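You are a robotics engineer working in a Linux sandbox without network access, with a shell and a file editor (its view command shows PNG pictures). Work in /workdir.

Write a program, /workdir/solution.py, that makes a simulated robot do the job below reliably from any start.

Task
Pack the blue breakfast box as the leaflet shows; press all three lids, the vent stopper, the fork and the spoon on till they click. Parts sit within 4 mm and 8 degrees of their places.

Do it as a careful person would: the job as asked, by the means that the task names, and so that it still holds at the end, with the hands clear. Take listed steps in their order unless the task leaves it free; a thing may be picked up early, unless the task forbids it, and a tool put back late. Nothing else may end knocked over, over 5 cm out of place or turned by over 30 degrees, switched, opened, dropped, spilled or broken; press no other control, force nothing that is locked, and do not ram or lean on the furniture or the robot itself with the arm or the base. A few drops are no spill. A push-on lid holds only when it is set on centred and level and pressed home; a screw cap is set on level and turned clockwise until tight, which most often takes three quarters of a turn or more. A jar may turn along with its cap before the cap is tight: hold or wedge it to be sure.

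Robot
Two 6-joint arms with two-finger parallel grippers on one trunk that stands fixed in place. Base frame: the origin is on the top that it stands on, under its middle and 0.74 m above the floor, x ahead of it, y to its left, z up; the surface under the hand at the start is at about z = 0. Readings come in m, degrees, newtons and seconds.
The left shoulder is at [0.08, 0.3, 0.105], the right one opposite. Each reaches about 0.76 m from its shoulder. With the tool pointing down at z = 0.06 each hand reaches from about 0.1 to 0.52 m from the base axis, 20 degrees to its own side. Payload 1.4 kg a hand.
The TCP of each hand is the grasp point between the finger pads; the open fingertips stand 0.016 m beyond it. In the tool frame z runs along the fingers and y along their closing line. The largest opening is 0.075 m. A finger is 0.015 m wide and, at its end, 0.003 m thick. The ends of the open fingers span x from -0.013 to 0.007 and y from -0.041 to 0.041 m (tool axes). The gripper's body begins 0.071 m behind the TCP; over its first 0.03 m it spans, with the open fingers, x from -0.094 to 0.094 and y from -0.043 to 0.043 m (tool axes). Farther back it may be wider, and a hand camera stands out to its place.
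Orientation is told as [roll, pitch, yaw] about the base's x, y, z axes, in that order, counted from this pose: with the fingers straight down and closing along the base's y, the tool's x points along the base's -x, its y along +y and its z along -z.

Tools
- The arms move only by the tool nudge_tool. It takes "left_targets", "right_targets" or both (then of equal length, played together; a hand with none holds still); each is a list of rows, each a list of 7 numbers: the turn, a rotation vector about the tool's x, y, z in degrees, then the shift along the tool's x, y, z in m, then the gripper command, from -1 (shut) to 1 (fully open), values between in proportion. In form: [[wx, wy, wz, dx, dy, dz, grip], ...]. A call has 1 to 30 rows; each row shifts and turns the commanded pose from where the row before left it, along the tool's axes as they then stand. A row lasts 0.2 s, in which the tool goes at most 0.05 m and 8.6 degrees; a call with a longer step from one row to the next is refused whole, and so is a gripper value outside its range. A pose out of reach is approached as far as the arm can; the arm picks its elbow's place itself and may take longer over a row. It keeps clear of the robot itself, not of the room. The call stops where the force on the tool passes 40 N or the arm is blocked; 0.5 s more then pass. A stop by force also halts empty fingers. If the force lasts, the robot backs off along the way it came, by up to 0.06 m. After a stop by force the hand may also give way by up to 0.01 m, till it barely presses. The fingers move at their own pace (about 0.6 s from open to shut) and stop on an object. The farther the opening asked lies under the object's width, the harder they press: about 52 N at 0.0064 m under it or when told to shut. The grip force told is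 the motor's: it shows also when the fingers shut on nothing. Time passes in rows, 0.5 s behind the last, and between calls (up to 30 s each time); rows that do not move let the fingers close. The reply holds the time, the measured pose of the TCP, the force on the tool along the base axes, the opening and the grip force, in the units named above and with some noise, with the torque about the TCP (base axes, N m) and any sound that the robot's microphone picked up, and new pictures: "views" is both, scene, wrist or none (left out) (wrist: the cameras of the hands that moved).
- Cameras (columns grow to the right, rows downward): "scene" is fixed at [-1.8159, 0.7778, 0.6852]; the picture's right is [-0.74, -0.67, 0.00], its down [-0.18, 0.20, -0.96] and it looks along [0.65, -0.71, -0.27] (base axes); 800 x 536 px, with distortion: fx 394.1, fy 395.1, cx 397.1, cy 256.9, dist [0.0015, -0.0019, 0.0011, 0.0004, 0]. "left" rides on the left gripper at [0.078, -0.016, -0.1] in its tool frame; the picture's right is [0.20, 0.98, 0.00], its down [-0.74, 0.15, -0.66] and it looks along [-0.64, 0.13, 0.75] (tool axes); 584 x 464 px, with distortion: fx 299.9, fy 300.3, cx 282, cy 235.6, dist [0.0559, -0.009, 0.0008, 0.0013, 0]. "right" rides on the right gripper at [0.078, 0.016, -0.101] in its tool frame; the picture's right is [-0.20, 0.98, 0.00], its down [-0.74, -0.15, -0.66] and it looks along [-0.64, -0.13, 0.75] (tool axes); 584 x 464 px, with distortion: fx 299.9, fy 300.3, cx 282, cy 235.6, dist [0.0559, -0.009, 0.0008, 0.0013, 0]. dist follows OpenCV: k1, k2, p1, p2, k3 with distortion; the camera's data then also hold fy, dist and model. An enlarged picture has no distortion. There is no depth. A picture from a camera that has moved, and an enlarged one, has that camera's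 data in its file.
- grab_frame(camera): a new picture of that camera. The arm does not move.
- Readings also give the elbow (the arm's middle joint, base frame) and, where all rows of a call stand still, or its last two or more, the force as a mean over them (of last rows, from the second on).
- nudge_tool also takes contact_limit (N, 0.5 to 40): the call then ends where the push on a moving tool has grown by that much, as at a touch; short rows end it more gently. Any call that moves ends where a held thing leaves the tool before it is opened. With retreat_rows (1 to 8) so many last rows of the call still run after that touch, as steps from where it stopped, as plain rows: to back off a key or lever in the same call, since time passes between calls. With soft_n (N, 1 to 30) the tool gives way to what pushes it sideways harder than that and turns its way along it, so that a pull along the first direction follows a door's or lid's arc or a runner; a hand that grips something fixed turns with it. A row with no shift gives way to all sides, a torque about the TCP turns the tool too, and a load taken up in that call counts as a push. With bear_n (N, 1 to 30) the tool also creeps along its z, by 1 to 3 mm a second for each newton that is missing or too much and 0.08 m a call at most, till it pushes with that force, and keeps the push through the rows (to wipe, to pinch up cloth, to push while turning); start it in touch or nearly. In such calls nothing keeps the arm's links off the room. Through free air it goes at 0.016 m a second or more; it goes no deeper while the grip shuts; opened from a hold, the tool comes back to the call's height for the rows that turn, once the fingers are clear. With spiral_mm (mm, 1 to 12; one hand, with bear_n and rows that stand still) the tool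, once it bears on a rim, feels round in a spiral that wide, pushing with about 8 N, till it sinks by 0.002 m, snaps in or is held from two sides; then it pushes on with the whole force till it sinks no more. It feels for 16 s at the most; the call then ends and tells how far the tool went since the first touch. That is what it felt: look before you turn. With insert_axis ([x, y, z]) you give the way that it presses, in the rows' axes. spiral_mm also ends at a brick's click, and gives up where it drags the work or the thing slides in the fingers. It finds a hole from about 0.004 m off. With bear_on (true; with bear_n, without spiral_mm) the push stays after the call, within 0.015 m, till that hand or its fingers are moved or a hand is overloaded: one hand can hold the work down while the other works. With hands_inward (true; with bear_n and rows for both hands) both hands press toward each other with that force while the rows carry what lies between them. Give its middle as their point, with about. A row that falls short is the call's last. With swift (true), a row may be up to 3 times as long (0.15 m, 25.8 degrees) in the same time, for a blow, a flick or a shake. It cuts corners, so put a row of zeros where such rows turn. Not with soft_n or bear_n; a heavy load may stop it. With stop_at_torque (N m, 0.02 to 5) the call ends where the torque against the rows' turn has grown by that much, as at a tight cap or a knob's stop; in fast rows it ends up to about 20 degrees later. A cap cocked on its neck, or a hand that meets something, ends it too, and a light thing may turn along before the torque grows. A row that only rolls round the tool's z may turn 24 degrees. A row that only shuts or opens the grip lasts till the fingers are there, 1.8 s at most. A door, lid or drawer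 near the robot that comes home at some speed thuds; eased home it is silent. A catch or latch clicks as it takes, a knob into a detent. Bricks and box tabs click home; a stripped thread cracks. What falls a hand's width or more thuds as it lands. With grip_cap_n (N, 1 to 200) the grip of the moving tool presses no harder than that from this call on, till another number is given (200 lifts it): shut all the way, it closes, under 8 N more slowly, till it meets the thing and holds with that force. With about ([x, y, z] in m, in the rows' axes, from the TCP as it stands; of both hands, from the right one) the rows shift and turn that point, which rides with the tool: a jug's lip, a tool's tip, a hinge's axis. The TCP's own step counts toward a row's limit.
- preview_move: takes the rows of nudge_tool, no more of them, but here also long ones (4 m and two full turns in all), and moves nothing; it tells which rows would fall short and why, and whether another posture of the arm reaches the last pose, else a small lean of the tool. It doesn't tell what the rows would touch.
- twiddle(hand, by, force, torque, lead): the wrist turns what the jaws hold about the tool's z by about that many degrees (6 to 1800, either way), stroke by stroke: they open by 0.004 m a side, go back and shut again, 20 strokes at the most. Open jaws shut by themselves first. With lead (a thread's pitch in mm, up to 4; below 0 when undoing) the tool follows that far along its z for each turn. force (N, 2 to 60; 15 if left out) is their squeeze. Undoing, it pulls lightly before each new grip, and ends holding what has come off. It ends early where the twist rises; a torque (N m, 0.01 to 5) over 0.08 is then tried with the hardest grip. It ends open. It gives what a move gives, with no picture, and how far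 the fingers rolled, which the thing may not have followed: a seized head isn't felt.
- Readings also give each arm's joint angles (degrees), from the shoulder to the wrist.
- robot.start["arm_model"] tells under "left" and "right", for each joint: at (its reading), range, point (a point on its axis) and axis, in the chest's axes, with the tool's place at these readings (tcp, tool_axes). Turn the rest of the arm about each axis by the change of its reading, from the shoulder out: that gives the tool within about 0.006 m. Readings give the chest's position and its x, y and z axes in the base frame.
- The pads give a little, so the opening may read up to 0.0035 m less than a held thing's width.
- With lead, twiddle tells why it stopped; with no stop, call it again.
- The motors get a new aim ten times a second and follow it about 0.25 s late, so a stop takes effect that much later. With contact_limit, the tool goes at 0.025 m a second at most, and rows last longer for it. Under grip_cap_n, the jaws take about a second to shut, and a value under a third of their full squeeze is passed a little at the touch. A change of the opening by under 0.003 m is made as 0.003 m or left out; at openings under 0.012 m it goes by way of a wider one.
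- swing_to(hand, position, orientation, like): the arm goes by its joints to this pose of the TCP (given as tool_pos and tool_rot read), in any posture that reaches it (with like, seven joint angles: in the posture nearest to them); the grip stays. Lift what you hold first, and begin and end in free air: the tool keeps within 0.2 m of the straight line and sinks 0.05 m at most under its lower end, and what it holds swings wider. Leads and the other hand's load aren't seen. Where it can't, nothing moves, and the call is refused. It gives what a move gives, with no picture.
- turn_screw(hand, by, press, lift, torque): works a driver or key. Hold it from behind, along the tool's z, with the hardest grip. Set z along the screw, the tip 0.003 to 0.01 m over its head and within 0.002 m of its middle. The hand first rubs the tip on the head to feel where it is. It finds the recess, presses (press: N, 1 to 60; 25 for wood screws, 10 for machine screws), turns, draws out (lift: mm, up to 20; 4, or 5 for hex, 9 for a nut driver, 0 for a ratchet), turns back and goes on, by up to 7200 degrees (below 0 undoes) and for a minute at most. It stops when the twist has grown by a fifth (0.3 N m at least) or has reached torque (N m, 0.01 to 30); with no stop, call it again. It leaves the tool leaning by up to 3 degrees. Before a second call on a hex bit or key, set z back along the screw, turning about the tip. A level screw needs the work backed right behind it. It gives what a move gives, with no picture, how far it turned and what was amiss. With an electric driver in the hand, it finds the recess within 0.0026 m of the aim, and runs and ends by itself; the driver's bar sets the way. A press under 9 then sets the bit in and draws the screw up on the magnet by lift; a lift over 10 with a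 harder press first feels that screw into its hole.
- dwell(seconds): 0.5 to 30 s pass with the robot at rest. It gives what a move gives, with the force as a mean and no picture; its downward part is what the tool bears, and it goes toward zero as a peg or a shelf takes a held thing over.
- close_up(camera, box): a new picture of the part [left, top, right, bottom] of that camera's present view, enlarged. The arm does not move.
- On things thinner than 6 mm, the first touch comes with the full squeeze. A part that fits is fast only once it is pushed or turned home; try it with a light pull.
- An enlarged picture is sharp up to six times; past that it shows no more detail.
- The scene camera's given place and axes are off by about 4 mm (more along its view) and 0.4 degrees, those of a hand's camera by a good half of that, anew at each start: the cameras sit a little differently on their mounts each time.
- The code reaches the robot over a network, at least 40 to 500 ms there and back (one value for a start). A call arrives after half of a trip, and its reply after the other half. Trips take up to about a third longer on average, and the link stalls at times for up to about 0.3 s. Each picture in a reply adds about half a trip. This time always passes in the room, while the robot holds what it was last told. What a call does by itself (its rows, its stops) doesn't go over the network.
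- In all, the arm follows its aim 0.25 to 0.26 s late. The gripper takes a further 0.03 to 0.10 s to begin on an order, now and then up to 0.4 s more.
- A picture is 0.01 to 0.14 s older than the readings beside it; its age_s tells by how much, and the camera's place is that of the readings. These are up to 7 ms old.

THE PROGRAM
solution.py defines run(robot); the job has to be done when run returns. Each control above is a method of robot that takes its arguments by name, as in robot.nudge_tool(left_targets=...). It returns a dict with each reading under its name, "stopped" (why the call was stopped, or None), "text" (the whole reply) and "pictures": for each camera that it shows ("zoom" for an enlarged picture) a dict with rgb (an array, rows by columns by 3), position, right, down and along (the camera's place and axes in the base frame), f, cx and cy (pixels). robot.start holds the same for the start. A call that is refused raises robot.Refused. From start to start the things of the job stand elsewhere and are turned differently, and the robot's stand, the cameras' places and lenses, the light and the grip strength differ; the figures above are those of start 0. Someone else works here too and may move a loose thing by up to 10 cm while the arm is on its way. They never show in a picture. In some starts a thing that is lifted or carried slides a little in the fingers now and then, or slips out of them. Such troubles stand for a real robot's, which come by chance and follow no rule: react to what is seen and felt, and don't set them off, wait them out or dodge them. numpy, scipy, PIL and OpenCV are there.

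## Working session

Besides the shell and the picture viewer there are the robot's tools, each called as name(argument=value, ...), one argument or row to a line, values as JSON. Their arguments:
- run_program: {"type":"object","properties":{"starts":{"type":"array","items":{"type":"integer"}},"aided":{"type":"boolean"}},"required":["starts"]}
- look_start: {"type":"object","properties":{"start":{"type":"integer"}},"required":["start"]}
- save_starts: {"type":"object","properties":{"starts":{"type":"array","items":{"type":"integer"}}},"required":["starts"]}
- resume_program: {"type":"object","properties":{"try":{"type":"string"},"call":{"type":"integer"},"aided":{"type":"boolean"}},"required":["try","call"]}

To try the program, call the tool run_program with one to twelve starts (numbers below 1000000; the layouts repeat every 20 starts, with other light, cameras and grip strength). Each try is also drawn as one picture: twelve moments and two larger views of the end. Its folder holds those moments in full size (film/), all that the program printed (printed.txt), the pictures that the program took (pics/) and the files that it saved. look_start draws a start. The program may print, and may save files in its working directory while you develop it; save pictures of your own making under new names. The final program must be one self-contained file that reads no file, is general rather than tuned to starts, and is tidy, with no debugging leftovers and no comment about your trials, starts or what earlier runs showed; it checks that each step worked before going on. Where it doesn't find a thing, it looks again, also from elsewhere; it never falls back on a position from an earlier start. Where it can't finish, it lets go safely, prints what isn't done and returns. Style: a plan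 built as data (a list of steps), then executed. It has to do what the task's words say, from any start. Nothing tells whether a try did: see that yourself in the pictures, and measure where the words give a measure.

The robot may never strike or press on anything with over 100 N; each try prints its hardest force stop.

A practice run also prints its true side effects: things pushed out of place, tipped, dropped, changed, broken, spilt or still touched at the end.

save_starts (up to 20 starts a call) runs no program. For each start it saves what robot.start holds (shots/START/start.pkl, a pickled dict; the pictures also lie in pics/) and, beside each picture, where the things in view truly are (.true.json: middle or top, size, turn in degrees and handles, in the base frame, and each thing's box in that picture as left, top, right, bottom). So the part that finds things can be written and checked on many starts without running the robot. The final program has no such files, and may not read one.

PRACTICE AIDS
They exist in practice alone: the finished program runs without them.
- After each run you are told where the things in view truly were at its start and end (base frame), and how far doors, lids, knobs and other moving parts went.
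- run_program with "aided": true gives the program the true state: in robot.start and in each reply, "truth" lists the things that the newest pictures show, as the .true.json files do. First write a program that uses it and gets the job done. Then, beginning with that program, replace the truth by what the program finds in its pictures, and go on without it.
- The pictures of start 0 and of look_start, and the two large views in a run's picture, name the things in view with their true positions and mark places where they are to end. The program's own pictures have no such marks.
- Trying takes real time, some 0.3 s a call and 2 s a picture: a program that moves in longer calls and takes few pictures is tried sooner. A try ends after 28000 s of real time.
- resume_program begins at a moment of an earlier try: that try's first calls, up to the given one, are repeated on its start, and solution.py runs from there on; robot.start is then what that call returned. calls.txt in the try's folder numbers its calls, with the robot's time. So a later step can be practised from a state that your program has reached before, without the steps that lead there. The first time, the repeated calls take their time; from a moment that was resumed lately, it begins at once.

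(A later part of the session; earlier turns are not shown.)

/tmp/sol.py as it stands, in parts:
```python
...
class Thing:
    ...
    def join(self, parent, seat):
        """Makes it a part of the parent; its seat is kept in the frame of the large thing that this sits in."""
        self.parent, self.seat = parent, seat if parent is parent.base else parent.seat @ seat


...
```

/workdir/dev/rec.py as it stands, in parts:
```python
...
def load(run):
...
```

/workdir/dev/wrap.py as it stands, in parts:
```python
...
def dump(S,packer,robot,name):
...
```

```bash
cd /workdir; cat src/h_arm.py src/k_plan.py src/d_parts.py
```

```text
# -------------------------------------------------------------------- moving

OPEN, SLACK = 0.075, 0.8
FINGER_SKIN = FINGERS[0].skin(3 * MM)
BODY_SKIN = np.vstack([PALM.skin(15 * MM), BRACKET.skin(15 * MM)])
LINK_SKIN = LINK.skin(30 * MM)
TIPS = shift(z=16 * MM)
CLASPS = [(0, 3.2), (2, 3.2), (-2, 3.2), (2, 2), (-2, 1.5), (3, 1), (-3, 0)]
CARRY = np.radians([-18, 100, 84])
MIRROR = {'left': np.ones(6), 'right': np.array([-1, 1, 1, 1, -1, -1])}


def gaps(points, shapes, limit, table=True):
    """For each set of points, its least distance from the table and the shapes, up to a limit."""
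    least = np.minimum(points[..., 2] + (not table), limit)
    low, high = points.min((0, 1)) - limit, points.max((0, 1)) + limit
    for shape, T in shapes:
        corners = apply(T, shape.corners)
        if (corners.min(0) < high).all() and (corners.max(0) > low).all():
            local = apply(inverse(T), points)
            near = ((local > shape.low - limit) & (local < shape.high + limit)).all(-1)
            least[near] = np.minimum(least[near], shape.distance(local[near]))
    return least.min(1)


class Arm:
    """One arm. Poses are true poses of the tool, as the calibrated model gives them."""

    def __init__(self, robot, hand):
        self.robot, self.hand = robot, hand
        self.model = Model(robot.start, hand)
        self.reply = robot.start
        self.aim, self.opening = read_pose(robot.start, hand), OPEN
        self.held, self.in_hand, self.gripped, self.snapped = None, None, 0.0, False
        picture = robot.start['pictures'][hand]
        self.size, self.f = np.array(picture['rgb'].shape[1::-1]), picture['f']

    def reading(self, name):
        return self.reply[f'{self.hand}_{name}']

    @property
    def q(self):
        return self.model.chain.solve(read_pose(self.reply, self.hand))

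    @property
    def tool(self):
        return self.model.tool(self.q)

    @cached_property
    def stances(self):
        """Many postures with the hand over the table, and the camera's pose in each."""
        low, high = np.radians([(-100, -60, 45, 120, -70, -110), (70, 50, 150, 200, 70, 110)])
        q = np.random.default_rng(0).uniform(low, high, (300000, 6)) * MIRROR[self.hand]
        q[:, 3] -= q[:, 1] + q[:, 2]
        wrists = self.model.chain.frames(q)[3][:, :3, 3] - self.model.chain.base
        q = q[(self.margin(q) > 4 * DEG) & (wrists[:, 0] * np.cos(q[:, 0]) + wrists[:, 1] * np.sin(q[:, 0]) > 0.08)]
        tools = self.model.tool(q)
        high = tools[:, 2, 3] > 0.09
        return q[high], tools[high] @ self.model.mount

    def links(self, q):
        """The poses of the pieces that make up the arm from the shoulder to the wrist."""
        shoulder, elbow, end = (self.model.foot @ T for T in self.model.chain.frames(q)[:3])
        return [shoulder @ shift(z=0.15), elbow, elbow @ shift(z=0.14), end @ shift(z=-0.02)]

    def shapes(self, q=None):
        """The shapes of the arm and its load, now or in the posture q."""
        q = self.q if q is None else q
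        tool = self.model.tool(q)
        load = [(self.held.kind.shape, tool @ self.in_hand)] if self.held else []
        return hand_shapes(tool, self.reading('width')) + [(BRACKET, tool)] + [(LINK, T) for T in self.links(q)] + load

    def skin(self, q, opening, load=()):
        """Points on the arm, and on its load, for each posture."""
        tool, finger = self.model.tool(q), FINGER_SKIN + np.multiply.outer(opening, [[0, 0.5, 0]])
        hand = [apply(tool, points) for points in (finger, finger * [1, -1, 1], BODY_SKIN, *load)]
        return np.concatenate(hand + [apply(T, LINK_SKIN) for T in self.links(q)], axis=1)

    def margin(self, q):
        """How far the joints are from their limits, and the elbow from straight."""
        low, high = self.model.chain.limits.T
        straight = q[..., 2] - self.model.chain.crank - 20 * DEG
        return np.nan_to_num(np.minimum(np.minimum(q - low, high - q).min(-1), straight), nan=-1)

    def mind_load(self, slipped):
        """Keeps track of the load. After a slip, or if they are slack, the fingers get time to shut."""
        for wait in (slipped, False):
            if wait or self.reading('gripper_force') < SLACK:
                self.reply = self.robot.nudge_tool(**{self.hand + '_targets': [self.row(np.zeros(6))] * 12})
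        self.held.pose = self.tool @ self.in_hand
        if self.reading('width') < 0.3 * self.gripped:
            self.held.lost, self.held = True, None
            self.rise(HOVER)
            raise Setback('the hand is empty')

    def row(self, step):
        return [*np.degrees(step[:3]).tolist(), *step[3:].tolist(), 2 * min(self.opening / OPEN, 1) - 1]

    def send(self, path, touching=False, **options):
        """Leads the tool through read poses; gives why it was stopped, if it was.

        In free air the steps count from where the tool is, which makes up for its sag;
        in touch they count from where it was last aimed.
        """
        rows, last = [], self.aim if touching else read_pose(self.reply, self.hand)
        for T in path:
            whole = twist(inverse(last) @ T)
            count = int(max(norm(whole[:3]) / (8 * DEG), norm(whole[3:]) / 0.045)) + 1
            for i in range(count):
                rows.append(self.row(twist(inverse(untwist(whole * i / count)) @ untwist(whole * (i + 1) / count))))
            last = T
        for i in range(0, len(rows), 30):
            self.reply = self.robot.nudge_tool(**{self.hand + '_targets': rows[i:i + 30]}, **options)
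            self.snapped |= any(word in str(self.reply.get('heard')) for word in ('snap', 'click'))
            stopped = self.reply['stopped']
            self.aim = read_pose(self.reply, self.hand) if stopped else last
            slipped = 'left the tool' in str(stopped)
            if self.held:
                self.mind_load(slipped)
            if slipped:
                return self.send(path[np.abs(path - self.aim).sum((1, 2)).argmin():], touching=touching, **options)
            if stopped:
                return stopped

    def follow(self, joints, **options):
        if (self.margin(joints) < -15 * DEG).any():
            raise Setback('a pose is out of reach')
        return self.send(self.model.chain.forward(joints), **options)

    def grip(self, opening, **options):
        self.opening = opening
        return self.send([self.aim], touching=True, **options)

    def clasp(self, kind, T, width):
        """Shuts the fingers on a part, with the tool at T; tells whether they have stopped on something as wide as it.

        A soft part holds only once it has given way. Met flat, it stops the fingers too soon, so they try again aslant.
        """
        wide = self.opening
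        for roll, give in CLASPS if kind.soft else CLASPS[:1]:
            if roll:
                self.grip(wide)
                self.plumb(T @ TIPS @ spin(0, roll * DEG) @ inverse(TIPS), contact_limit=15)
            for _ in range(2):
                self.grip(0)
            less = width - self.reading('width')
            if less > give * MM:
                break
        most = min((14 if kind.soft else 6) * MM, 0.7 * width)
        return self.reading('gripper_force') > SLACK and -4 * MM < less < most

    def reach_to(self, point):
        return norm(self.model.chain.base - point)

    def height_over(self, T):
        return self.tool[2, 3] - T[2, 3]

    def plumb(self, T, step=5 * MM, way=UP, **options):
        """Moves the tool onto the line that leads up from T this way, and then along it to T."""
        height = self.height_over(T)
        heights = np.linspace(height, 0, int(abs(height) / step) + 2)[1:]
        return self.follow(self.model.joints(np.array([shift(*z * way) @ T for z in heights])), **options)

    def above(self, T, height):
        """The pose T lifted by this height, or as far as the joints let it."""
        poses = np.array([shift(z=z) @ T for z in np.arange(height, -5 * MM, -5 * MM).clip(0)])
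        return poses[np.argmax(np.r_[self.margin(self.model.joints(poses[:-1])) > 0, True])]

    def rise(self, height, step=12 * MM):
        self.plumb(self.above(self.tool, max(height, 1 * MM)), step)

    def lower(self, T, *pauses, way=UP):
        """Lowers the tool gently onto T, setting it in line at each pause; gives how far above T it ends.

        Friction can stop the arm too, so a stop counts only if a short push gets no further.
        """
        for pause in [p for p in pauses if p < self.height_over(T) - 1 * MM] + [0]:
            goal = shift(*pause * way) @ T
            while self.plumb(goal, way=way, contact_limit=15) and self.height_over(goal) > 2 * MM:
                before = self.height_over(goal)
                self.plumb(shift(*max(before - 6 * MM, 0) * way) @ goal, way=way)
                if before - self.height_over(goal) < 2.5 * MM or self.height_over(goal) < 2 * MM:
                    break
            if self.height_over(goal) > 3 * MM:
                self.ease()
                break
        return self.height_over(T)

    def press(self):
        """Pushes the load straight down, harder and harder, until it snaps in."""
        q, chain = self.q, self.model.chain
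        wind_up = chain.wind_up(q, self.in_hand[:3, 3])
        for force in range(10, 71, 5):
            if self.snapped or self.send([chain.forward(q + force * wind_up)] * 2, touching=True):
                break
            note('press', force, twist(inverse(chain.forward(q)) @ chain.forward(self.q)))
            if self.reading('ft_force')[2] > 36:
                break
        self.ease()

    def ease(self):
        """Takes the push off."""
        self.send([read_pose(self.reply, self.hand)] * 2, touching=True)

    def roomiest(self, T, width, shapes):
        """The opening at which the fingers, with the tool at T, are farthest from both a part and the shapes."""
        plays = np.arange(1.5, 7, 0.5) * MM
        fingers = np.array([FINGER_SKIN + [0, width / 2 + play, 0] for play in plays])
        room = gaps(apply(T, np.concatenate([fingers, fingers * [1, -1, 1]], axis=1)), shapes, 8 * MM, table=False)
        return max(width + 2 * plays[np.minimum(np.minimum.accumulate(room), plays).argmax()], 12.5 * MM)

    def berth(self, tools):
        """How far the palm is from the nearer shoulder, and from the pole."""
        palm = (inverse(self.model.foot) @ tools)[..., :3, :] @ [-0.023, 0, -0.068, 1]
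        aside = norm(np.abs(palm[..., :2]) - np.abs(self.model.chain.base[:2]))
        return np.hypot(aside, (palm[..., 2] - 0.075).clip(0)), norm(palm[..., :2])

    def cramped(self, tools):
        """Whether the robot, which keeps a wide berth of itself, might balk at any of the tool poses."""
        return np.min(self.berth(tools)) < 0.2

    def balks(self, joints):
        """The postures of a way that the robot would stop short of, numbered from its end."""
        poses = self.model.chain.forward(np.vstack([self.q, joints]))
        rows = [self.row(twist(step))[:6] + [1] for step in inverse(poses[:-1]) @ poses[1:]]
        try:
            preview = self.robot.preview_move(**{self.hand + '_targets': rows})
        except self.robot.Refused:
            return set()
        short = re.search(r'short: row ([\d, ]+)', preview['text'])
        note('allows', self.hand, poses[-1, :3, 3] * 1000, short and short.string[:150])
        return {len(rows) - int(row) for row in short[1].split(',')} if short else set()

    def tightness(self, T):
        """A cost if the robot only just lets the tool come down on T, and inf if it doesn't."""
        around = [shift(x * MM, y * MM) @ T for x, y in ((5, 0), (0, 5), (-5, 0), (0, -5))]
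        descent = [self.above(T, HOVER), self.above(T, HOVER / 2), shift(z=-4 * MM) @ T]
        joints = self.model.joints(np.array(descent + around))
        balks = self.balks(np.vstack([np.linspace(self.q, self.lifted(joints[0], 0.5), 6)[1:], joints]))
        return np.inf if balks & {4, 5, 6} else 4 * bool(balks & {0, 1, 2, 3})

    def lifted(self, q, share):
        """The posture q with the hand drawn up and in."""
        return np.r_[q[0], q[1:4] + share * (CARRY - q[1:4]), q[4:]]

    def outside(self, q, way):
        """The posture q, with the hand moved this way if it is cramped there."""
        tool = self.model.tool(q)
        moved = self.model.joints(shift(*way) @ tool)
        return moved if any(way) and self.cramped(tool) and self.margin(moved) > 0 else q

    def route(self, goal, shapes):
        """A way through joint space that keeps clear of the shapes and the robot, lifted as far as that takes."""
        load = [apply(self.in_hand, self.held.kind.shape.skin(10 * MM))] if self.held else []
        start, pace, routes = self.q, 0.05 if self.held else 0.09, []
        opening = max(self.opening, self.reading('width'))
        for way, lift in product([(0, 0, 0), (0.12, 0, 0.02), (0.06, 0, 0.12)], (0, 0.1, 0.2, 0.35, 0.6, 1)):
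            first, last = self.outside(start, way), self.outside(goal, way)
            corners = [start, first, self.lifted(first, lift), self.lifted(last, lift), last, goal]
            path = np.vstack([np.linspace(a, b, int(np.abs(b - a).max() / pace) + 2)[1:]
                              for a, b in zip(corners, corners[1:]) if (a != b).any()])
            if any(np.array_equal(path, tried) for _, tried in routes):
                continue
            room = gaps(self.skin(np.vstack([start, path]), opening, load), shapes, 30 * MM)
            steps = np.arange(len(room))
            wanted = np.minimum(np.minimum(room[0] + 4 * MM * steps, room[-1] + 4 * MM * steps[::-1]), 28 * MM)
            spare = (room - wanted).min() + 3 * MM
            if self.cramped(self.model.tool(path)) and self.balks(path[::-(len(path) // 30 + 1)][::-1]) - {0}:
                spare = min(spare, 0) - 25 * MM
            routes.append((spare, path))
            if spare > 0:
                break
        return max(routes, key=lambda route: route[0])[1]

    def look(self, points=None):
        """A picture, enlarged to the points if there are any."""
        low, high = np.zeros(2), self.size
        if points is not None:
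            local = apply(inverse(self.tool @ self.model.mount), points)
            pixels = local[:, :2] / local[:, 2:].clip(1e-3) * self.f + self.size / 2
            half = self.size * np.clip((np.ptp(pixels, axis=0) / self.size).max() / 2 + 0.06, 0.15, 0.5)
            middle = np.clip((pixels.min(0) + pixels.max(0)) / 2, half, self.size - half)
            low, high = middle - half, middle + half
        picture = self.robot.close_up(camera=self.hand, box=np.r_[low, high].astype(int).tolist())['pictures']['zoom']
        return View(self.model, self.q, self.reading('width'), picture)


# ---------------------------------------------------------------------- plan

@dataclass
class Step:
    """Seats a part in another; the seat is x, y, z in mm and a turn in degrees.

    clear, meet: how far above its seat it is clear of everything, and first meets what takes it, in mm.
    play: how far aside it may be seen afterwards, in mm.
    loose: whether it can be shifted about afterwards.
    """
    part: str
    into: str
    seat: tuple
    clear: float
    meet: float
    play: float
    loose: bool = False
    clicks: bool = False

    @property
    def pose(self):
        return shift(*np.array(self.seat[:3]) * MM) @ spin(2, self.seat[3] * DEG)


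THINGS = [
    ('leaflet', 'leaflet', 'white'), ('one board', 'board', 'grey'), ('other board', 'board', 'grey'),
    ('box', 'box', 'blue'), ('box lid', 'box lid', 'pale'),
    ('long divider', 'long divider', 'pale'), ('short divider', 'short divider', 'pale'),
    ('first sandwich', 'sandwich', 'toast'), ('second sandwich', 'sandwich', 'toast'),
    ('red pot', 'pot', 'red'), ('red pot lid', 'pot lid', 'red'),
    ('green pot', 'pot', 'green'), ('green pot lid', 'pot lid', 'green'),
    ('stopper', 'stopper', 'orange'), ('fork', 'fork', 'orange'), ('spoon', 'spoon', 'orange'),
]

FILLING = [
    Step('long divider', 'box', (20.1, 0, 4, 0), 52, 50, 3.5),
    Step('short divider', 'box', (57.5, 0, 4, 90), 52, 50, 3.5),
    Step('red pot', 'box', (58, -30.5, 4, 0), 52, 0, 2.9, loose=True),
    Step('green pot', 'box', (58, 30.5, 4, 0), 52, 0, 2.9, loose=True),
    Step('red pot lid', 'red pot', (0, 0, 28, 0), 25, 8, 2.3, loose=True, clicks=True),
    Step('green pot lid', 'green pot', (0, 0, 28, 0), 25, 8, 2.3, loose=True, clicks=True),
    Step('first sandwich', 'box', (-37.5, -27, 5, 0), 51, 0, 2.5, loose=True),
    Step('second sandwich', 'box', (-37.5, 27, 5, 0), 51, 0, 2.5, loose=True),
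]
# A step whose part is already in only checks it, and shifts it back if need be.
LAST_LOOK = [replace(step, play=3) for step in FILLING[4:7]]
CLOSING = [
    Step('box lid', 'box', (0, 0, 48.3, 0), 15, 9, 5, clicks=True),
    Step('stopper', 'box lid', (74, 0, 6, 0), 25, 5, 5, clicks=True),
    Step('fork', 'box lid', (0, -43, 15, 0), 20, 7, 5, clicks=True),
    Step('spoon', 'box lid', (0, 43, 15, 0), 20, 7, 5, clicks=True),
]
PLAN = FILLING + LAST_LOOK + CLOSING


def run(robot):
    """Executes the plan, and tells what is left of it if it has to stop."""
    packer, left = Packer(robot), list(PLAN)
    try:
        packer.survey()
        while left:
            packer.do(left[0])
            left.pop(0)
    except (DeadEnd, Setback, robot.Refused) as reason:
        parts = [step.part for step in left if step is left[0] or not packer.world[step.part].parent]
        print(f'Stopped, as {reason}. Not done:', ', '.join(dict.fromkeys(parts)))
    packer.finish()


def slab(length, width, radius, low, high, steps=4):
    return prism(ring(length, width, radius, 0, steps=steps), low, high)


def plate(length):
    """A divider's plate, with its chamfered corners."""
    side = ((length / 2 - 2, 0), (length / 2, 2), (length / 2, 43.6), (length / 2 - 2, 45.6))
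    return np.array([(x, sign * y, z) for x in (-1.5, 1.5) for sign in (1, -1) for y, z in side])


@cache
def sandwich(width):
    return Shape([np.vstack([slab(96.8, width, 5, 1.5, 29.5, 2), slab(93.8, width - 3, 4, 0, 31, 2)])], smooth=True)


def mirrored(*solids):
    """The solids and their mirror images in y."""
    return [np.array(solid, float) * [1, side, 1] for solid in solids for side in (1, -1)]


def cuts(*levels):
    """A finger's solids from its (z, back, thickness) levels."""
    faces = [block((back, 7), (0, thickness), [z]) for z, back, thickness in levels]
    return [np.vstack(pair) for pair in zip(faces, faces[1:])]


FINGER = cuts((16, -6, 3), (-15, -33, 8.5), (-38, -54, 20), (-44, -76, 24), (-60, -98, 36), (-85, -98, 45))
FINGERS = [Shape([solid * [1, side, 1] for solid in FINGER]) for side in (1, -1)]
PALM = Shape([block((-92, 10), (-60, 60), (-100, -65))], spacing=8)
BRACKET = Shape([block((-75, 98), (-43, 43), (-125, -85)), block((-80, -5), (-38, 38), (-205, -125))], spacing=10)
LINK = Shape([lathe((80, 0), (80, 130), steps=8)], spacing=50)
TIP = np.vstack([block((-5.6, 5.55), (37.5, 40.25), [14.75]), block((-27.6, 5.8), (37.6, 44.5), [-10.25])])
FINGERTIPS = Shape(mirrored(TIP), spacing=1.0, keep=lambda a, b: max(a[2], b[2]) > 0)


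def hand_shapes(tool, opening):
    return [(FINGERS[0], tool @ shift(y=opening / 2)), (FINGERS[1], tool @ shift(y=-opening / 2)), (PALM, tool)]


BOX_CORNER = np.array([(88, 59.2), (90, 61.6), (95.6, 56), (93.2, 54)])
BOX = Shape([block((-93, 93), (-59, 59), (0, 4)), block((93.2, 95.6), (-56, 56), (0, 56)),
             block((-95.6, -93.2), (-56, 56), (0, 56)), block((89.5, 94), (-5.5, 5.5), (0, 52)),
             *mirrored(block((-90, 90), (59.2, 61.6), (0, 56)), block((14.5, 25.5), (55.5, 60), (0, 52)),
                       prism(BOX_CORNER, 0, 56), prism(BOX_CORNER * [-1, 1], 0, 56))],
            outline=[slab(191.2, 123.2, 8, 14, 56)], mouth=ring(186.4, 118.4, 5.6, 56), spacing=4,
            keep=lambda a, b: max(a[2], b[2]) > 50)
LONG_DIVIDER = Shape([plate(116), *mirrored(block((0, 5.5), (2, 5), (0, 45)))], outline=[plate(116)])
SHORT_DIVIDER = Shape([plate(70)])
POT = Shape([lathe((38.2, 0), (42.1, 2), (42.3, 35.8))], loops=[oval(38, 38, 35.8)])
POT_LID = Shape([lathe((48.3, 0), (48.3, 9.5), (47.8, 10.1), (46.8, 10.3))], loops=[oval(43.5, 43.5, 0)])
SANDWICH = sandwich(43.3)
FORK_PRINT = np.array([(-68.5, -3.3), (19, -3.3), (35.2, -12.2), (42, -12.2),
                       (42, 12.2), (35.2, 12.2), (19, 3.3), (-68.5, 3.3)])
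LID_PLATE = slab(199.1, 131.3, 8.5, 0, 11.1)
BOX_LID = Shape([LID_PLATE, bar((-30, 30), (-6, 6), (10, 31), 1),
                 *mirrored(*(block((x - 3, x + 3), (33.7, 52.3), (11, 22)) for x in (-57, 12)))], outline=[LID_PLATE],
                loops=[oval(48.8, 29.6, 11.1, 43.9, 43), np.c_[FORK_PRINT - [0, 43], [11.1] * 8],
                       oval(8.8, 8.8, 11.1, 74, steps=12)])
STOPPER = Shape([lathe((18.4, 5), (18.4, 15), (17.2, 16.4), (14.4, 17)), lathe((8, 0), (8, 5), steps=12)], spacing=1.5)
STEM = bar((-68.5, 20), (-6, 6), (0, 9), 0.8)
FORK = Shape([STEM, prism(np.vstack(mirrored([(19, 5, 0), (35.5, 12.2, 0), (68.5, 11, 0)])), 2.5, 6.5)],
             smooth=True, spacing=2.5, keep=lambda a, b: min(a[0], b[0]) < 60)
SPOON = Shape([STEM, np.vstack([oval(48.5, 30, 8.5, 44), oval(48.5, 30, 7, 44), oval(29, 18, 2, 44)])],
              smooth=True, spacing=2.5)
BOARD = Shape([slab(300, 300, 15, 0, 10)], spacing=8, smooth=True)
LEAFLET = Shape([np.vstack([block((-96.5, 96.5), (-210, 210), [0]), block((44, 50), (-210, 210), [265])])], spacing=10)
HOLDER = Shape([block((-9, 9), (-5, 5), (0, 16))])
RAIL = Shape([block((-3, 3), (-32, 32), (-8, 0))])
POLE = Shape([lathe((120, 0), (120, 90), steps=12), lathe((90, 0), (90, 600), steps=12)], spacing=20)
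FOOT = Shape([block((-45, 45), (-105, 105), (0, 22)), block((-45, 45), (-45, 45), (0, 120))], spacing=10)


UPRIGHT, LEANING, ON_SIDE, OVER = (0, 0, 0), (0, 44, 0), (0, 90, 0), (180, 0, 0)


@dataclass(eq=False)
class Kind:
    """What things of one kind have in common; lengths in mm and angles in degrees.

    period: the turn after which it is the same, in rad (0 if round).
    floor, level: the usual height of its underside, and the height over that at which it is looked for.
    grips: for each way that it can lie: the fingertips' place, their closing line's turn from y, and the width there.
    squeeze: the grip's most force in N.
    soft: whether it gives way to the fingers.
    lean: how far it may lean.
    reach: how far from a first guess its edges are looked for.
    marks: pairs of points that differ in lightness unless it is half a turn off.
    stands: the fixtures that it rests in at first.
    rolls: how far the closing line may slope.
    sure: the match below which it is looked at more closely.
    sway: how far it may swing in the fingers when it slides.
    """
    shape: Shape
    period: float
    floor: float
    level: float
    grips: dict = field(default_factory=lambda: {UPRIGHT: []})
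    squeeze: float = 200
    soft: bool = False
    lean: float = 0.3
    reach: float = 12
    marks: tuple = ()
    stands: tuple = ()
    rolls: tuple = (0,)
    sure: float = 0.5
    sway: float = 10

    @cached_property
    def rests(self):
        """Its poses on a floor, upright first."""
        rests = [turn(np.radians(side)) @ shift(z=-self.shape.middle[2]) for side in self.grips]
        return [shift(z=-apply(T, self.shape.corners)[:, 2].min()) @ T for T in rests]

    @property
    def stable(self):
        """Whether it stands on its own."""
        return np.ptp(self.shape.corners, axis=0)[:2].min() > 10 * MM

    @property
    def portable(self):
        return bool(self.grips[UPRIGHT])

    def period_at(self, rest):
        """The turn about the vertical after which it is the same, when it lies in this way."""
        return self.period if abs(rest[2, 2]) > 0.9 else WHOLE

    def tilts(self, T):
        """How far a pose is tilted from each of the rests."""
        ups = np.array([rest[2, :3] for rest in self.rests])
        return np.arccos((ups @ T[2, :3]).clip(-1, 1)) if self.period else np.abs(np.arccos(ups[:, 2]) - lean_of(T))

    def rest_of(self, T):
        """The number of the rest that is nearest to a pose."""
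        return int(self.tilts(T).argmin())


def round_grips(width, upright, lying, over, along=0):
    """Grips across a round thing, from the height of the fingertips for each way that it lies."""
    return {UPRIGHT: [((0, 0, upright), 0, width)], ON_SIDE: [((along, 0, lying), 0, width)],
            OVER: [((0, 0, over), 0, width)]}


def streak(start, end, aside):
    """Points along a line, each paired with one beside it."""
    line = np.linspace(start, end, 8)
    return np.stack([line, line + aside], axis=1) * MM


HALF, WHOLE = np.pi, 2 * np.pi
SLOTS = [streak((91, 0, 25), (91, 0, 50), (0, aside, 0)) for aside in (14, -14)] + [
    streak((20, y, 25), (20, y, 50), (aside, 0, 0)) for y in (-57, 57) for aside in (14, -14)]
RIBS = [streak((3.5, y, 45), (5, y, 45), (0, 4 * y, 0)) for y in (-3.5, 3.5)] + [
    streak((5.7, y, 10), (5.7, y, 40), (0, 3, 0)) for y in range(-9, 9, 3)]
PRINTS = [streak((30, 43, 11), (58, 43, 11), (0, -21, 0)), streak((72, 0, 11), (76, 0, 11), (0, 12, 0))]
POT_GRIPS = round_grips(41, 23, 16, 20) | {ON_SIDE: [((0, 0, 16), 0, 41), ((0, 0, 1.5), 90, 36)]}
CUTLERY_GRIPS = {UPRIGHT: [((-20, 0, z), 0, 12) for z in (0, 3)]}
RAILS = [(RAIL, shift(x * MM)) for x in (-55, 15)]
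KINDS = {
    'leaflet': Kind(LEAFLET, HALF, 0, 0, reach=25),
    'board': Kind(BOARD, HALF / 2, 0, 10),
    'box': Kind(BOX, WHOLE, 0, 40, marks=SLOTS),
    'long divider': Kind(LONG_DIVIDER, WHOLE, 10, 45, {UPRIGHT: [((0, y, 31), 90, 3) for y in (-22, 22)]}, reach=3,
                         marks=RIBS, stands=[(HOLDER, shift(y=y * MM)) for y in (-35, 35)], sure=1),
    'short divider': Kind(SHORT_DIVIDER, HALF, 10, 45, {UPRIGHT: [((0, y, 31), 90, 3) for y in (0, -10, 10)]}, reach=3,
                          stands=[(HOLDER, shift(y=y * MM)) for y in (-21, 21)], sure=1),
    'pot': Kind(POT, 0, 5, 20, POT_GRIPS, 10, lean=8, sure=0.85),
    'pot lid': Kind(POT_LID, 0, 5, 7, round_grips(48, 3.5, 19, 3.5), lean=8, sure=0.8),
    'sandwich': Kind(SANDWICH, HALF, 5, 25, {UPRIGHT: [((x, 0, 21), 0, 43) for x in (0, -10, 10)]}, 2, True, lean=8,
                     rolls=(0, -8, 8, -16, 16)),
    'box lid': Kind(BOX_LID, WHOLE, 8, 10, {UPRIGHT: [((0, 0, 15), 0, 12)]}, lean=4, marks=PRINTS),
    'stopper': Kind(STOPPER, 0, 2, 12, round_grips(18, 8, 4.5, 8.5, 2.5) | {LEANING: [((1.7, 0, 6.5), 0, 18)]},
                    lean=8, reach=8, sure=1, sway=0.5),
    'fork': Kind(FORK, WHOLE, 18, 5, CUTLERY_GRIPS, lean=1, stands=RAILS),
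    'spoon': Kind(SPOON, WHOLE, 18, 5, CUTLERY_GRIPS, lean=1, stands=RAILS),
}
```

```bash
cd /workdir; ls runs/144_start506 | head -30; cat dev/cl.py; ./py cl.py 144_start506 277 280; ./py cl.py 144_start261 331 333; ls dev; cat /tmp/bench.txt; ./py bcmp.py c2
```

```text
calls.pkl
calls.txt
film
film.png
log.txt
pics
printed.txt
solution.py
source.py
state_107.pkl
state_139.pkl
state_171.pkl
state_208.pkl
state_245.pkl
state_311.pkl
state_34.pkl
state_344.pkl
state_346.pkl
state_348.pkl
state_350.pkl
state_400.pkl
state_477.pkl
state_511.pkl
state_71.pkl
"""cl.py run from to: raw calls"""
import sys,rec,numpy as np
np.set_printoptions(precision=1,suppress=True)
st,calls=rec.load('/workdir/runs/'+sys.argv[1]); a=int(sys.argv[2]); b=int(sys.argv[3]) if len(sys.argv)>3 else len(calls)
if a<0: a+=len(calls)
for i,(n,k,r) in enumerate(calls,1):
    if a<=i<=b and n in('nudge_tool','dwell') and isinstance(r,dict):
        h='left' if 'left_targets' in k else 'right' if 'right_targets' in k else h
        print(i,n[0],h[0],len(k.get(h+'_targets',[])),'t%.1f'%r['t'],np.array(r[h+'_tool_pos'])*1000,np.round(r[h+'_ft_force']),'w%.1f g%.1f'%(r[h+'_width']*1000,r[h+'_gripper_force']),(r['stopped'] or '')[11:62],r.get('heard') or '')
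277 n l 24 t598.3 [315.6 449.1  86.5] [ 4.  1. -0.] w37.9 g4.8  
278 n l 8 t600.8 [313.8 451.2  51.4] [0. 0. 3.] w37.9 g4.3  
279 n l 2 t603.0 [314.4 451.2  45.5] [-1.  0.  4.] w33.9 g12.7  
280 n l 1 t604.2 [313.9 449.8  44.2] [-2. -0.  1.] w63.5 g0.1  
331 n l 5 t658.2 [301.2  40.9  96.7] [ 2. -2.  0.] w36.6 g6.2  
332 n l 9 t661.3 [300.4  41.2  52.4] [ 0. -0. -0.] w33.3 g14.7  
__pycache__
base.py
bcmp.py
bench.py
bench_c2.pkl
bench_new.pkl
bench_old.pkl
bshow.py
build.py
bywall.py
bywall2.py
c.py
cal1.py
cal2.py
calq.py
cl.py
clasps.py
clip.py
col2.py
colstat.py
d1.py
d2.py
dim.py
e1.py
e2.py
e3.py
e4.py
e5.py
e6.py
ed.py
errfit.py
ev.py
exp1.py
exp2.py
exp3.py
exp4.py
exp5.py
expo.pkl
expo.py
fallback_063.py
fallback_101.py
final.py
fing.py
holds2.py
k1.py
k2.py
k3.py
kin.py
leaf.py
mksv.py
mot.py
nstep.txt
ov.py
prev.pkl
prevb.pkl
probe.py
rec.py
rect.py
rel.py
resume.txt
ribs.pkl
rp.py
s7.py
same.py
sfm.py
sh.py
sheet.py
slants.py
slim.py
sp.py
st.py
stub.py
surv.py
surveys.txt
sv
sw.py
t1.py
t10.py
t11.py
t12.py
t2.py
t20.py
t3.py
t4.py
t5.py
t6.py
t7.py
t7b.py
t8.py
t9.py
view8.py
wb.py
wid.py
wrap.py
wt.py
wt2.py
x.py
106 stopper m0.40
98 starts 1 with remarks
leaflet:0.79/0.72 one board:0.90/0.70 other board:0.81/0.66 box:0.98/0.95 box lid:0.90/0.77 long divider:0.79/0.62 short divider:0.75/0.62 first sandwich:0.89/0.71 second sandwich:0.82/0.59 red pot:0.95/0.90 red pot lid:0.94/0.88 green pot:0.89/0.46 green pot lid:0.94/0.88 stopper:0.90/0.72 fork:0.93/0.80 spoon:0.95/0.89
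bare [49943.   51132.3  64072.5  67492.15 67999.  ] clutter [ 7726.    8209.45 10920.5  15544.6  18553.  ]
```

```bash
cd /workdir; cat dev/rec.py; cat > dev/squeeze.py <<'EOF'
import sys,rec,glob,os,numpy as np,pickle
out=pickle.load(open('/tmp/sq.pkl','rb')) if os.path.exists('/tmp/sq.pkl') else {}
for run in sorted(glob.glob('/workdir/runs/1[0-9][0-9]_*')):
    if run in out or not os.path.exists(run+'/calls.pkl'): continue
    try: st,calls=rec.load(run)
    except Exception as e: continue
    cap={}; seqs=[]; cur={}
    for i,(n,k,r) in enumerate(calls,1):
        if n!='nudge_tool' or not isinstance(r,dict): continue
        h='left' if 'left_targets' in k else 'right'
        if 'grip_cap_n' in k: cap[h]=k['grip_cap_n']
        rows=np.array(k[h+'_targets'])
        if cap.get(h)==2 and rows[-1,6]==-1:
            if h not in cur: cur[h]=[]; seqs.append(cur[h])
            cur[h].append((i,len(rows),r['t'],r[h+'_width']*1000,r[h+'_gripper_force'],r[h+'_ft_force'][2],r['stopped'],r[h+'_tool_pos'][2]*1000))
        else: cur.pop(h,None)
    out[run]=seqs
pickle.dump(out,open('/tmp/sq.pkl','wb'))
for run,seqs in out.items():
    for s in seqs:
        if len(s)<3: continue
        t=[];last=None
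        for i,n,tt,w,g,fz,st,z in s:
            if last is None or abs(w-last)>0.5: t.append(f'{i-s[0][0]}:{w:.1f}/{g:.0f}'+('!' if st and 'left the' in st else ''))
            last=w
        print(os.path.basename(run),s[0][0],f'max{max(x[4] for x in s):.0f}',' '.join(t),f'end{len(s)}')
EOF
./py squeeze.py > /tmp/sq.txt; wc -l /tmp/sq.txt; awk '{print $3}' /tmp/sq.txt | sort | uniq -c | sort -k2.4n | tr '\n' ' '; echo; grep -E "max(9|1[0-9]|2[0-9]) " /tmp/sq.txt | tail -60
```

```text
"""Records the robot's replies so that a try can be replayed offline."""
import pickle,glob,cv2,numpy as np
def strip(r):
    r=dict(r); r['pictures']={c:{k:v for k,v in p.items() if k!='rgb'} for c,p in r.get('pictures',{}).items()}; return r
class Rec:
    def __init__(s,robot):
        s._r=robot; s.Refused=robot.Refused; s.start=robot.start; s.f=open('calls.pkl','wb'); pickle.dump(strip(robot.start),s.f); s.n=0; s.npic=0; s.truth=None
    def __getattr__(s,name):
        def call(**k):
            s.n+=1
            try: r=getattr(s._r,name)(**k)
            except s.Refused as e:
                pickle.dump((name,k,str(e)),s.f); s.f.flush(); raise
            if r.get('pictures'): s.npic+=1; s.truth=r.get('truth')
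            pickle.dump((name,k,strip(r)),s.f); s.f.flush(); return r
        return call
def load(run):
    out=[]
    with open(run+'/calls.pkl','rb') as f:
        try:
            while True: out.append(pickle.load(f))
        except (EOFError,pickle.UnpicklingError): pass
    files=sorted(glob.glob(run+'/pics/*_zoom.png'),key=lambda f:int(f.split('/')[-1].split('_')[0])); i=int('zoom' in out[0]['pictures'])
    for name,k,r in out[1:]:
        if isinstance(r,dict) and 'zoom' in r['pictures']:
            r['pictures']['zoom']['file']=files[i] if i<len(files) else None; i+=1
    return out[0],out[1:]
def withrgb(r):
    r=dict(r); r['pictures']={c:dict(p,rgb=cv2.imread(p['file'])[:,:,::-1].copy()) for c,p in r['pictures'].items()}; return r
class End(BaseException): pass
class Replay:
    class Refused(Exception): pass
    def __init__(s,run,stop=None):
        s.start,s.calls=load(run); s.n=0; s.npic=0; s.stop=stop; s.truth=None; s.arms=[]
    def __getattr__(s,name):
        def call(**k):
            if s.n>=len(s.calls) or (s.stop and s.n>=s.stop): raise End()
            if name=='nudge_tool' and s.calls[s.n][0]!=name: return withrgb(dict(next(c[2] for c in s.calls[:s.n][::-1] if c[0]==name),stopped=None))
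            while name=='close_up' and s.calls[s.n][0]=='nudge_tool':
                for a in s.arms: a.reply=s.calls[s.n][2]
                s.n+=1
            if name=='nudge_tool':
                for a in s.arms: a.reply=s.calls[s.n][2]
            nm,kk,r=s.calls[s.n]; s.n+=1
            if nm!=name: raise End(f'call {s.n}: {name} but recorded {nm}')
            if isinstance(r,str): raise s.Refused(r)
            if r.get('pictures'): s.npic+=1; s.truth=r.get('truth')
            return withrgb(r)
        return call
116 /tmp/sq.txt
      1 max12       1 max15       1 max23       1 max40       1 max45       2 max11       2 max13       2 max14       3 max10       4 max9       5 max2       5 max8       6 max7      10 max5      14 max6      27 max3      31 max4 
131_start214 346 max23 0:42.5/1 1:39.0/3 8:0.0/23 end8
131_start222 304 max9 0:38.1/4 3:29.2/0! 4:0.0/8 end6
131_start250 289 max10 0:39.6/3 3:30.7/0! 4:0.0/10 end6
131_start250 353 max11 0:39.3/11 1:37.9/3 end12
132_start258 316 max14 0:38.9/2 3:7.8/0! 4:0.0/14 end6
132_start258 343 max10 0:39.4/10 1:37.7/4 end12
132_start262 318 max13 0:41.4/13 1:38.2/4 end12
143_start345 289 max9 0:38.9/9 1:37.8/4 end12
143_start354 291 max11 0:40.2/11 1:37.4/3 end9
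143_start367 264 max12 0:39.4/3 4:28.9/0! 5:0.0/12 end7
143_start466 299 max9 0:42.9/5 2:38.0/4 6:35.7/9 end7
144_start261 321 max15 0:42.6/2 2:36.6/6 11:33.3/15 14:32.4/7 15:33.0/6 16:33.6/6 end12
144_start502 355 max10 0:40.8/10 1:38.5/4 end12
144_start503 357 max14 0:39.1/3 3:22.8/0! 4:0.0/14 end6
144_start506 252 max9 0:43.0/5 2:31.5/0! 3:0.0/9 end5
144_start506 273 max13 0:42.9/4 1:42.2/2 2:37.9/4 6:33.9/13 end7
```

```bash
cd /workdir; ls runs | sed 's/_.*//' | uniq -c | tail -30 | tr '\n' ' '; cut -c1-110 /tmp/sq.txt | sed 's/_start/ /' | tail -116
```

```text
      1 105       1 106       1 107       1 108       1 109       1 110       1 111       1 112       1 113       1 114       1 115       1 116       1 117       1 118       1 119       1 120       1 121       1 122       1 123       1 124       1 125       1 126       1 127       1 128       1 129       1 130      12 131      12 132      12 143      12 144 131 129 357 max3 0:39.6/3 end11
131 129 391 max8 0:39.3/8 1:38.4/3 end11
131 134 306 max5 0:40.3/5 1:39.7/3 end12
131 134 340 max4 0:39.7/4 end9
131 134 361 max6 0:37.1/6 end12
131 141 328 max3 0:39.0/3 end12
131 141 361 max5 0:40.8/5 end7
131 141 376 max3 0:38.7/3 end12
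131 154 298 max4 0:41.5/3 1:37.7/4 end9
131 154 315 max4 0:38.6/4 end12
131 154 347 max3 0:39.4/3 end11
131 214 346 max23 0:42.5/1 1:39.0/3 8:0.0/23 end8
131 214 378 max2 0:39.9/2 end4
131 214 394 max3 0:39.6/3 end9
131 214 411 max4 0:38.0/4 end12
131 217 348 max3 0:40.0/3 end12
131 217 393 max3 0:39.7/3 end12
131 221 332 max4 0:41.4/2 2:37.7/4 end12
131 221 384 max2 0:40.7/1 end12
131 222 304 max9 0:38.1/4 3:29.2/0! 4:0.0/8 end6
131 222 326 max3 0:37.7/3 end11
131 222 361 max6 0:39.2/6 1:38.5/2 end12
131 224 484 max4 0:37.8/3 end12
131 224 515 max6 0:38.1/6 end12
131 229 323 max4 0:41.0/1 1:37.4/3 end11
131 229 361 max4 0:39.8/4 end11
131 249 312 max4 0:39.0/4 end11
131 249 350 max4 0:40.0/3 end11
131 250 289 max10 0:39.6/3 3:30.7/0! 4:0.0/10 end6
131 250 312 max4 0:37.6/3 end11
131 250 353 max11 0:39.3/11 1:37.9/3 end12
132 252 272 max7 0:38.6/7 1:37.8/3 end12
132 252 309 max6 0:38.8/6 1:38.2/2 end11
132 253 257 max6 0:41.3/0 1:36.4/5 end11
132 253 288 max4 0:37.8/4 end11
132 254 332 max4 0:39.4/3 17:36.2/4 end12
132 254 370 max4 0:38.2/4 end7
132 254 385 max4 0:38.9/4 end11
132 255 266 max3 0:38.5/3 end11
132 255 301 max7 0:38.8/7 1:38.1/4 end11
132 256 292 max3 0:38.7/3 end11
132 256 327 max8 0:40.0/8 1:38.1/4 end11
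132 257 310 max6 0:39.5/6 1:38.7/3 end12
132 257 347 max3 0:39.0/3 end12
132 258 285 max4 0:41.2/2 1:37.1/3 end11
132 258 316 max14 0:38.9/2 3:7.8/0! 4:0.0/14 end6
132 258 343 max10 0:39.4/10 1:37.7/4 end12
132 259 339 max3 0:39.8/3 end11
132 259 370 max4 0:37.7/4 end11
132 260 263 max3 0:38.9/2 end7
132 260 287 max4 0:39.7/4 end11
132 260 323 max6 0:39.4/6 1:38.6/2 end11
132 261 335 max5 0:39.6/4 end12
132 261 379 max3 0:39.9/3 end12
132 262 279 max7 0:39.6/7 1:37.4/4 end11
132 262 318 max13 0:41.4/13 1:38.2/4 end12
143 314 310 max6 0:39.3/6 1:38.5/3 end7
143 314 325 max3 0:38.5/3 end11
143 314 356 max8 0:40.6/8 1:39.5/3 end11
143 316 284 max4 0:39.0/3 end11
143 316 319 max8 0:39.3/8 1:38.5/4 end11
143 345 289 max9 0:38.9/9 1:37.8/4 end12
143 345 323 max6 0:38.1/6 end4
143 345 347 max3 0:39.3/2 end12
143 354 291 max11 0:40.2/11 1:37.4/3 end9
143 354 308 max3 0:37.8/3 end12
143 354 339 max3 0:41.3/1 1:37.8/3 end11
143 367 264 max12 0:39.4/3 4:28.9/0! 5:0.0/12 end7
143 367 288 max5 0:39.4/5 1:38.8/2 end11
143 367 318 max4 0:37.4/3 end12
143 371 285 max8 0:40.0/8 1:37.8/4 end11
143 371 317 max6 0:41.3/2 1:35.9/6 end11
143 382 295 max4 0:38.9/3 end11
143 382 334 max3 0:39.5/3 end12
143 406 267 max7 0:40.5/7 1:38.4/4 end12
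143 406 299 max5 0:43.9/3 2:39.1/5 end7
143 406 314 max5 0:38.4/5 end12
143 443 348 max45 0:38.9/4 2:24.3/0! 3:0.0/45 end5
143 443 370 max4 0:37.8/4 end11
143 443 413 max2 0:40.8/2 end12
143 466 250 max3 0:39.6/3 end12
143 466 285 max3 0:39.9/3 end4
143 466 299 max9 0:42.9/5 2:38.0/4 6:35.7/9 end7
143 466 314 max3 0:37.7/3 end11
143 478 286 max3 0:39.9/3 1:39.3/3 end11
143 478 317 max6 0:39.5/6 1:38.9/3 end12
143 497 298 max7 0:38.6/7 1:38.0/3 end12
143 497 343 max3 0:39.7/3 end12
144 261 321 max15 0:42.6/2 2:36.6/6 11:33.3/15 14:32.4/7 15:33.0/6 16:33.6/6 end12
144 263 371 max3 0:38.2/3 end11
144 263 406 max7 0:38.8/7 1:38.0/3 end12
144 500 346 max4 0:38.2/4 end7
144 500 362 max4 0:38.2/3 end11
144 500 398 max5 0:42.1/1 1:37.4/4 end11
144 501 366 max4 0:40.6/4 end12
144 501 397 max4 0:38.2/3 end12
144 502 285 max40 0:38.7/3 3:40.3/1 4:18.7/0! 5:0.0/40 end7
144 502 308 max4 0:39.0/4 end11
144 502 355 max10 0:40.8/10 1:38.5/4 end12
144 503 320 max4 0:37.6/3 end11
144 503 357 max14 0:39.1/3 3:22.8/0! 4:0.0/14 end6
144 503 380 max3 0:38.0/3 end12
144 504 492 max4 0:38.9/4 end12
144 504 527 max6 0:38.5/6 1:37.9/3 end12
144 505 319 max3 0:37.7/2 end12
144 505 351 max2 0:40.3/1 1:38.9/2 end12
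144 506 252 max9 0:43.0/5 2:31.5/0! 3:0.0/9 end5
144 506 273 max13 0:42.9/4 1:42.2/2 2:37.9/4 6:33.9/13 end7
144 506 288 max5 0:38.4/2 2:35.2/4 end12
144 506 318 max4 0:38.2/4 end12
144 507 263 max5 0:39.1/5 end11
144 507 301 max4 0:39.5/4 end12
144 508 311 max5 0:37.4/4 end11
144 508 352 max6 0:38.4/6 end12
144 509 328 max6 0:39.5/6 1:38.5/2 end11
144 509 362 max2 0:38.5/2 end11
```

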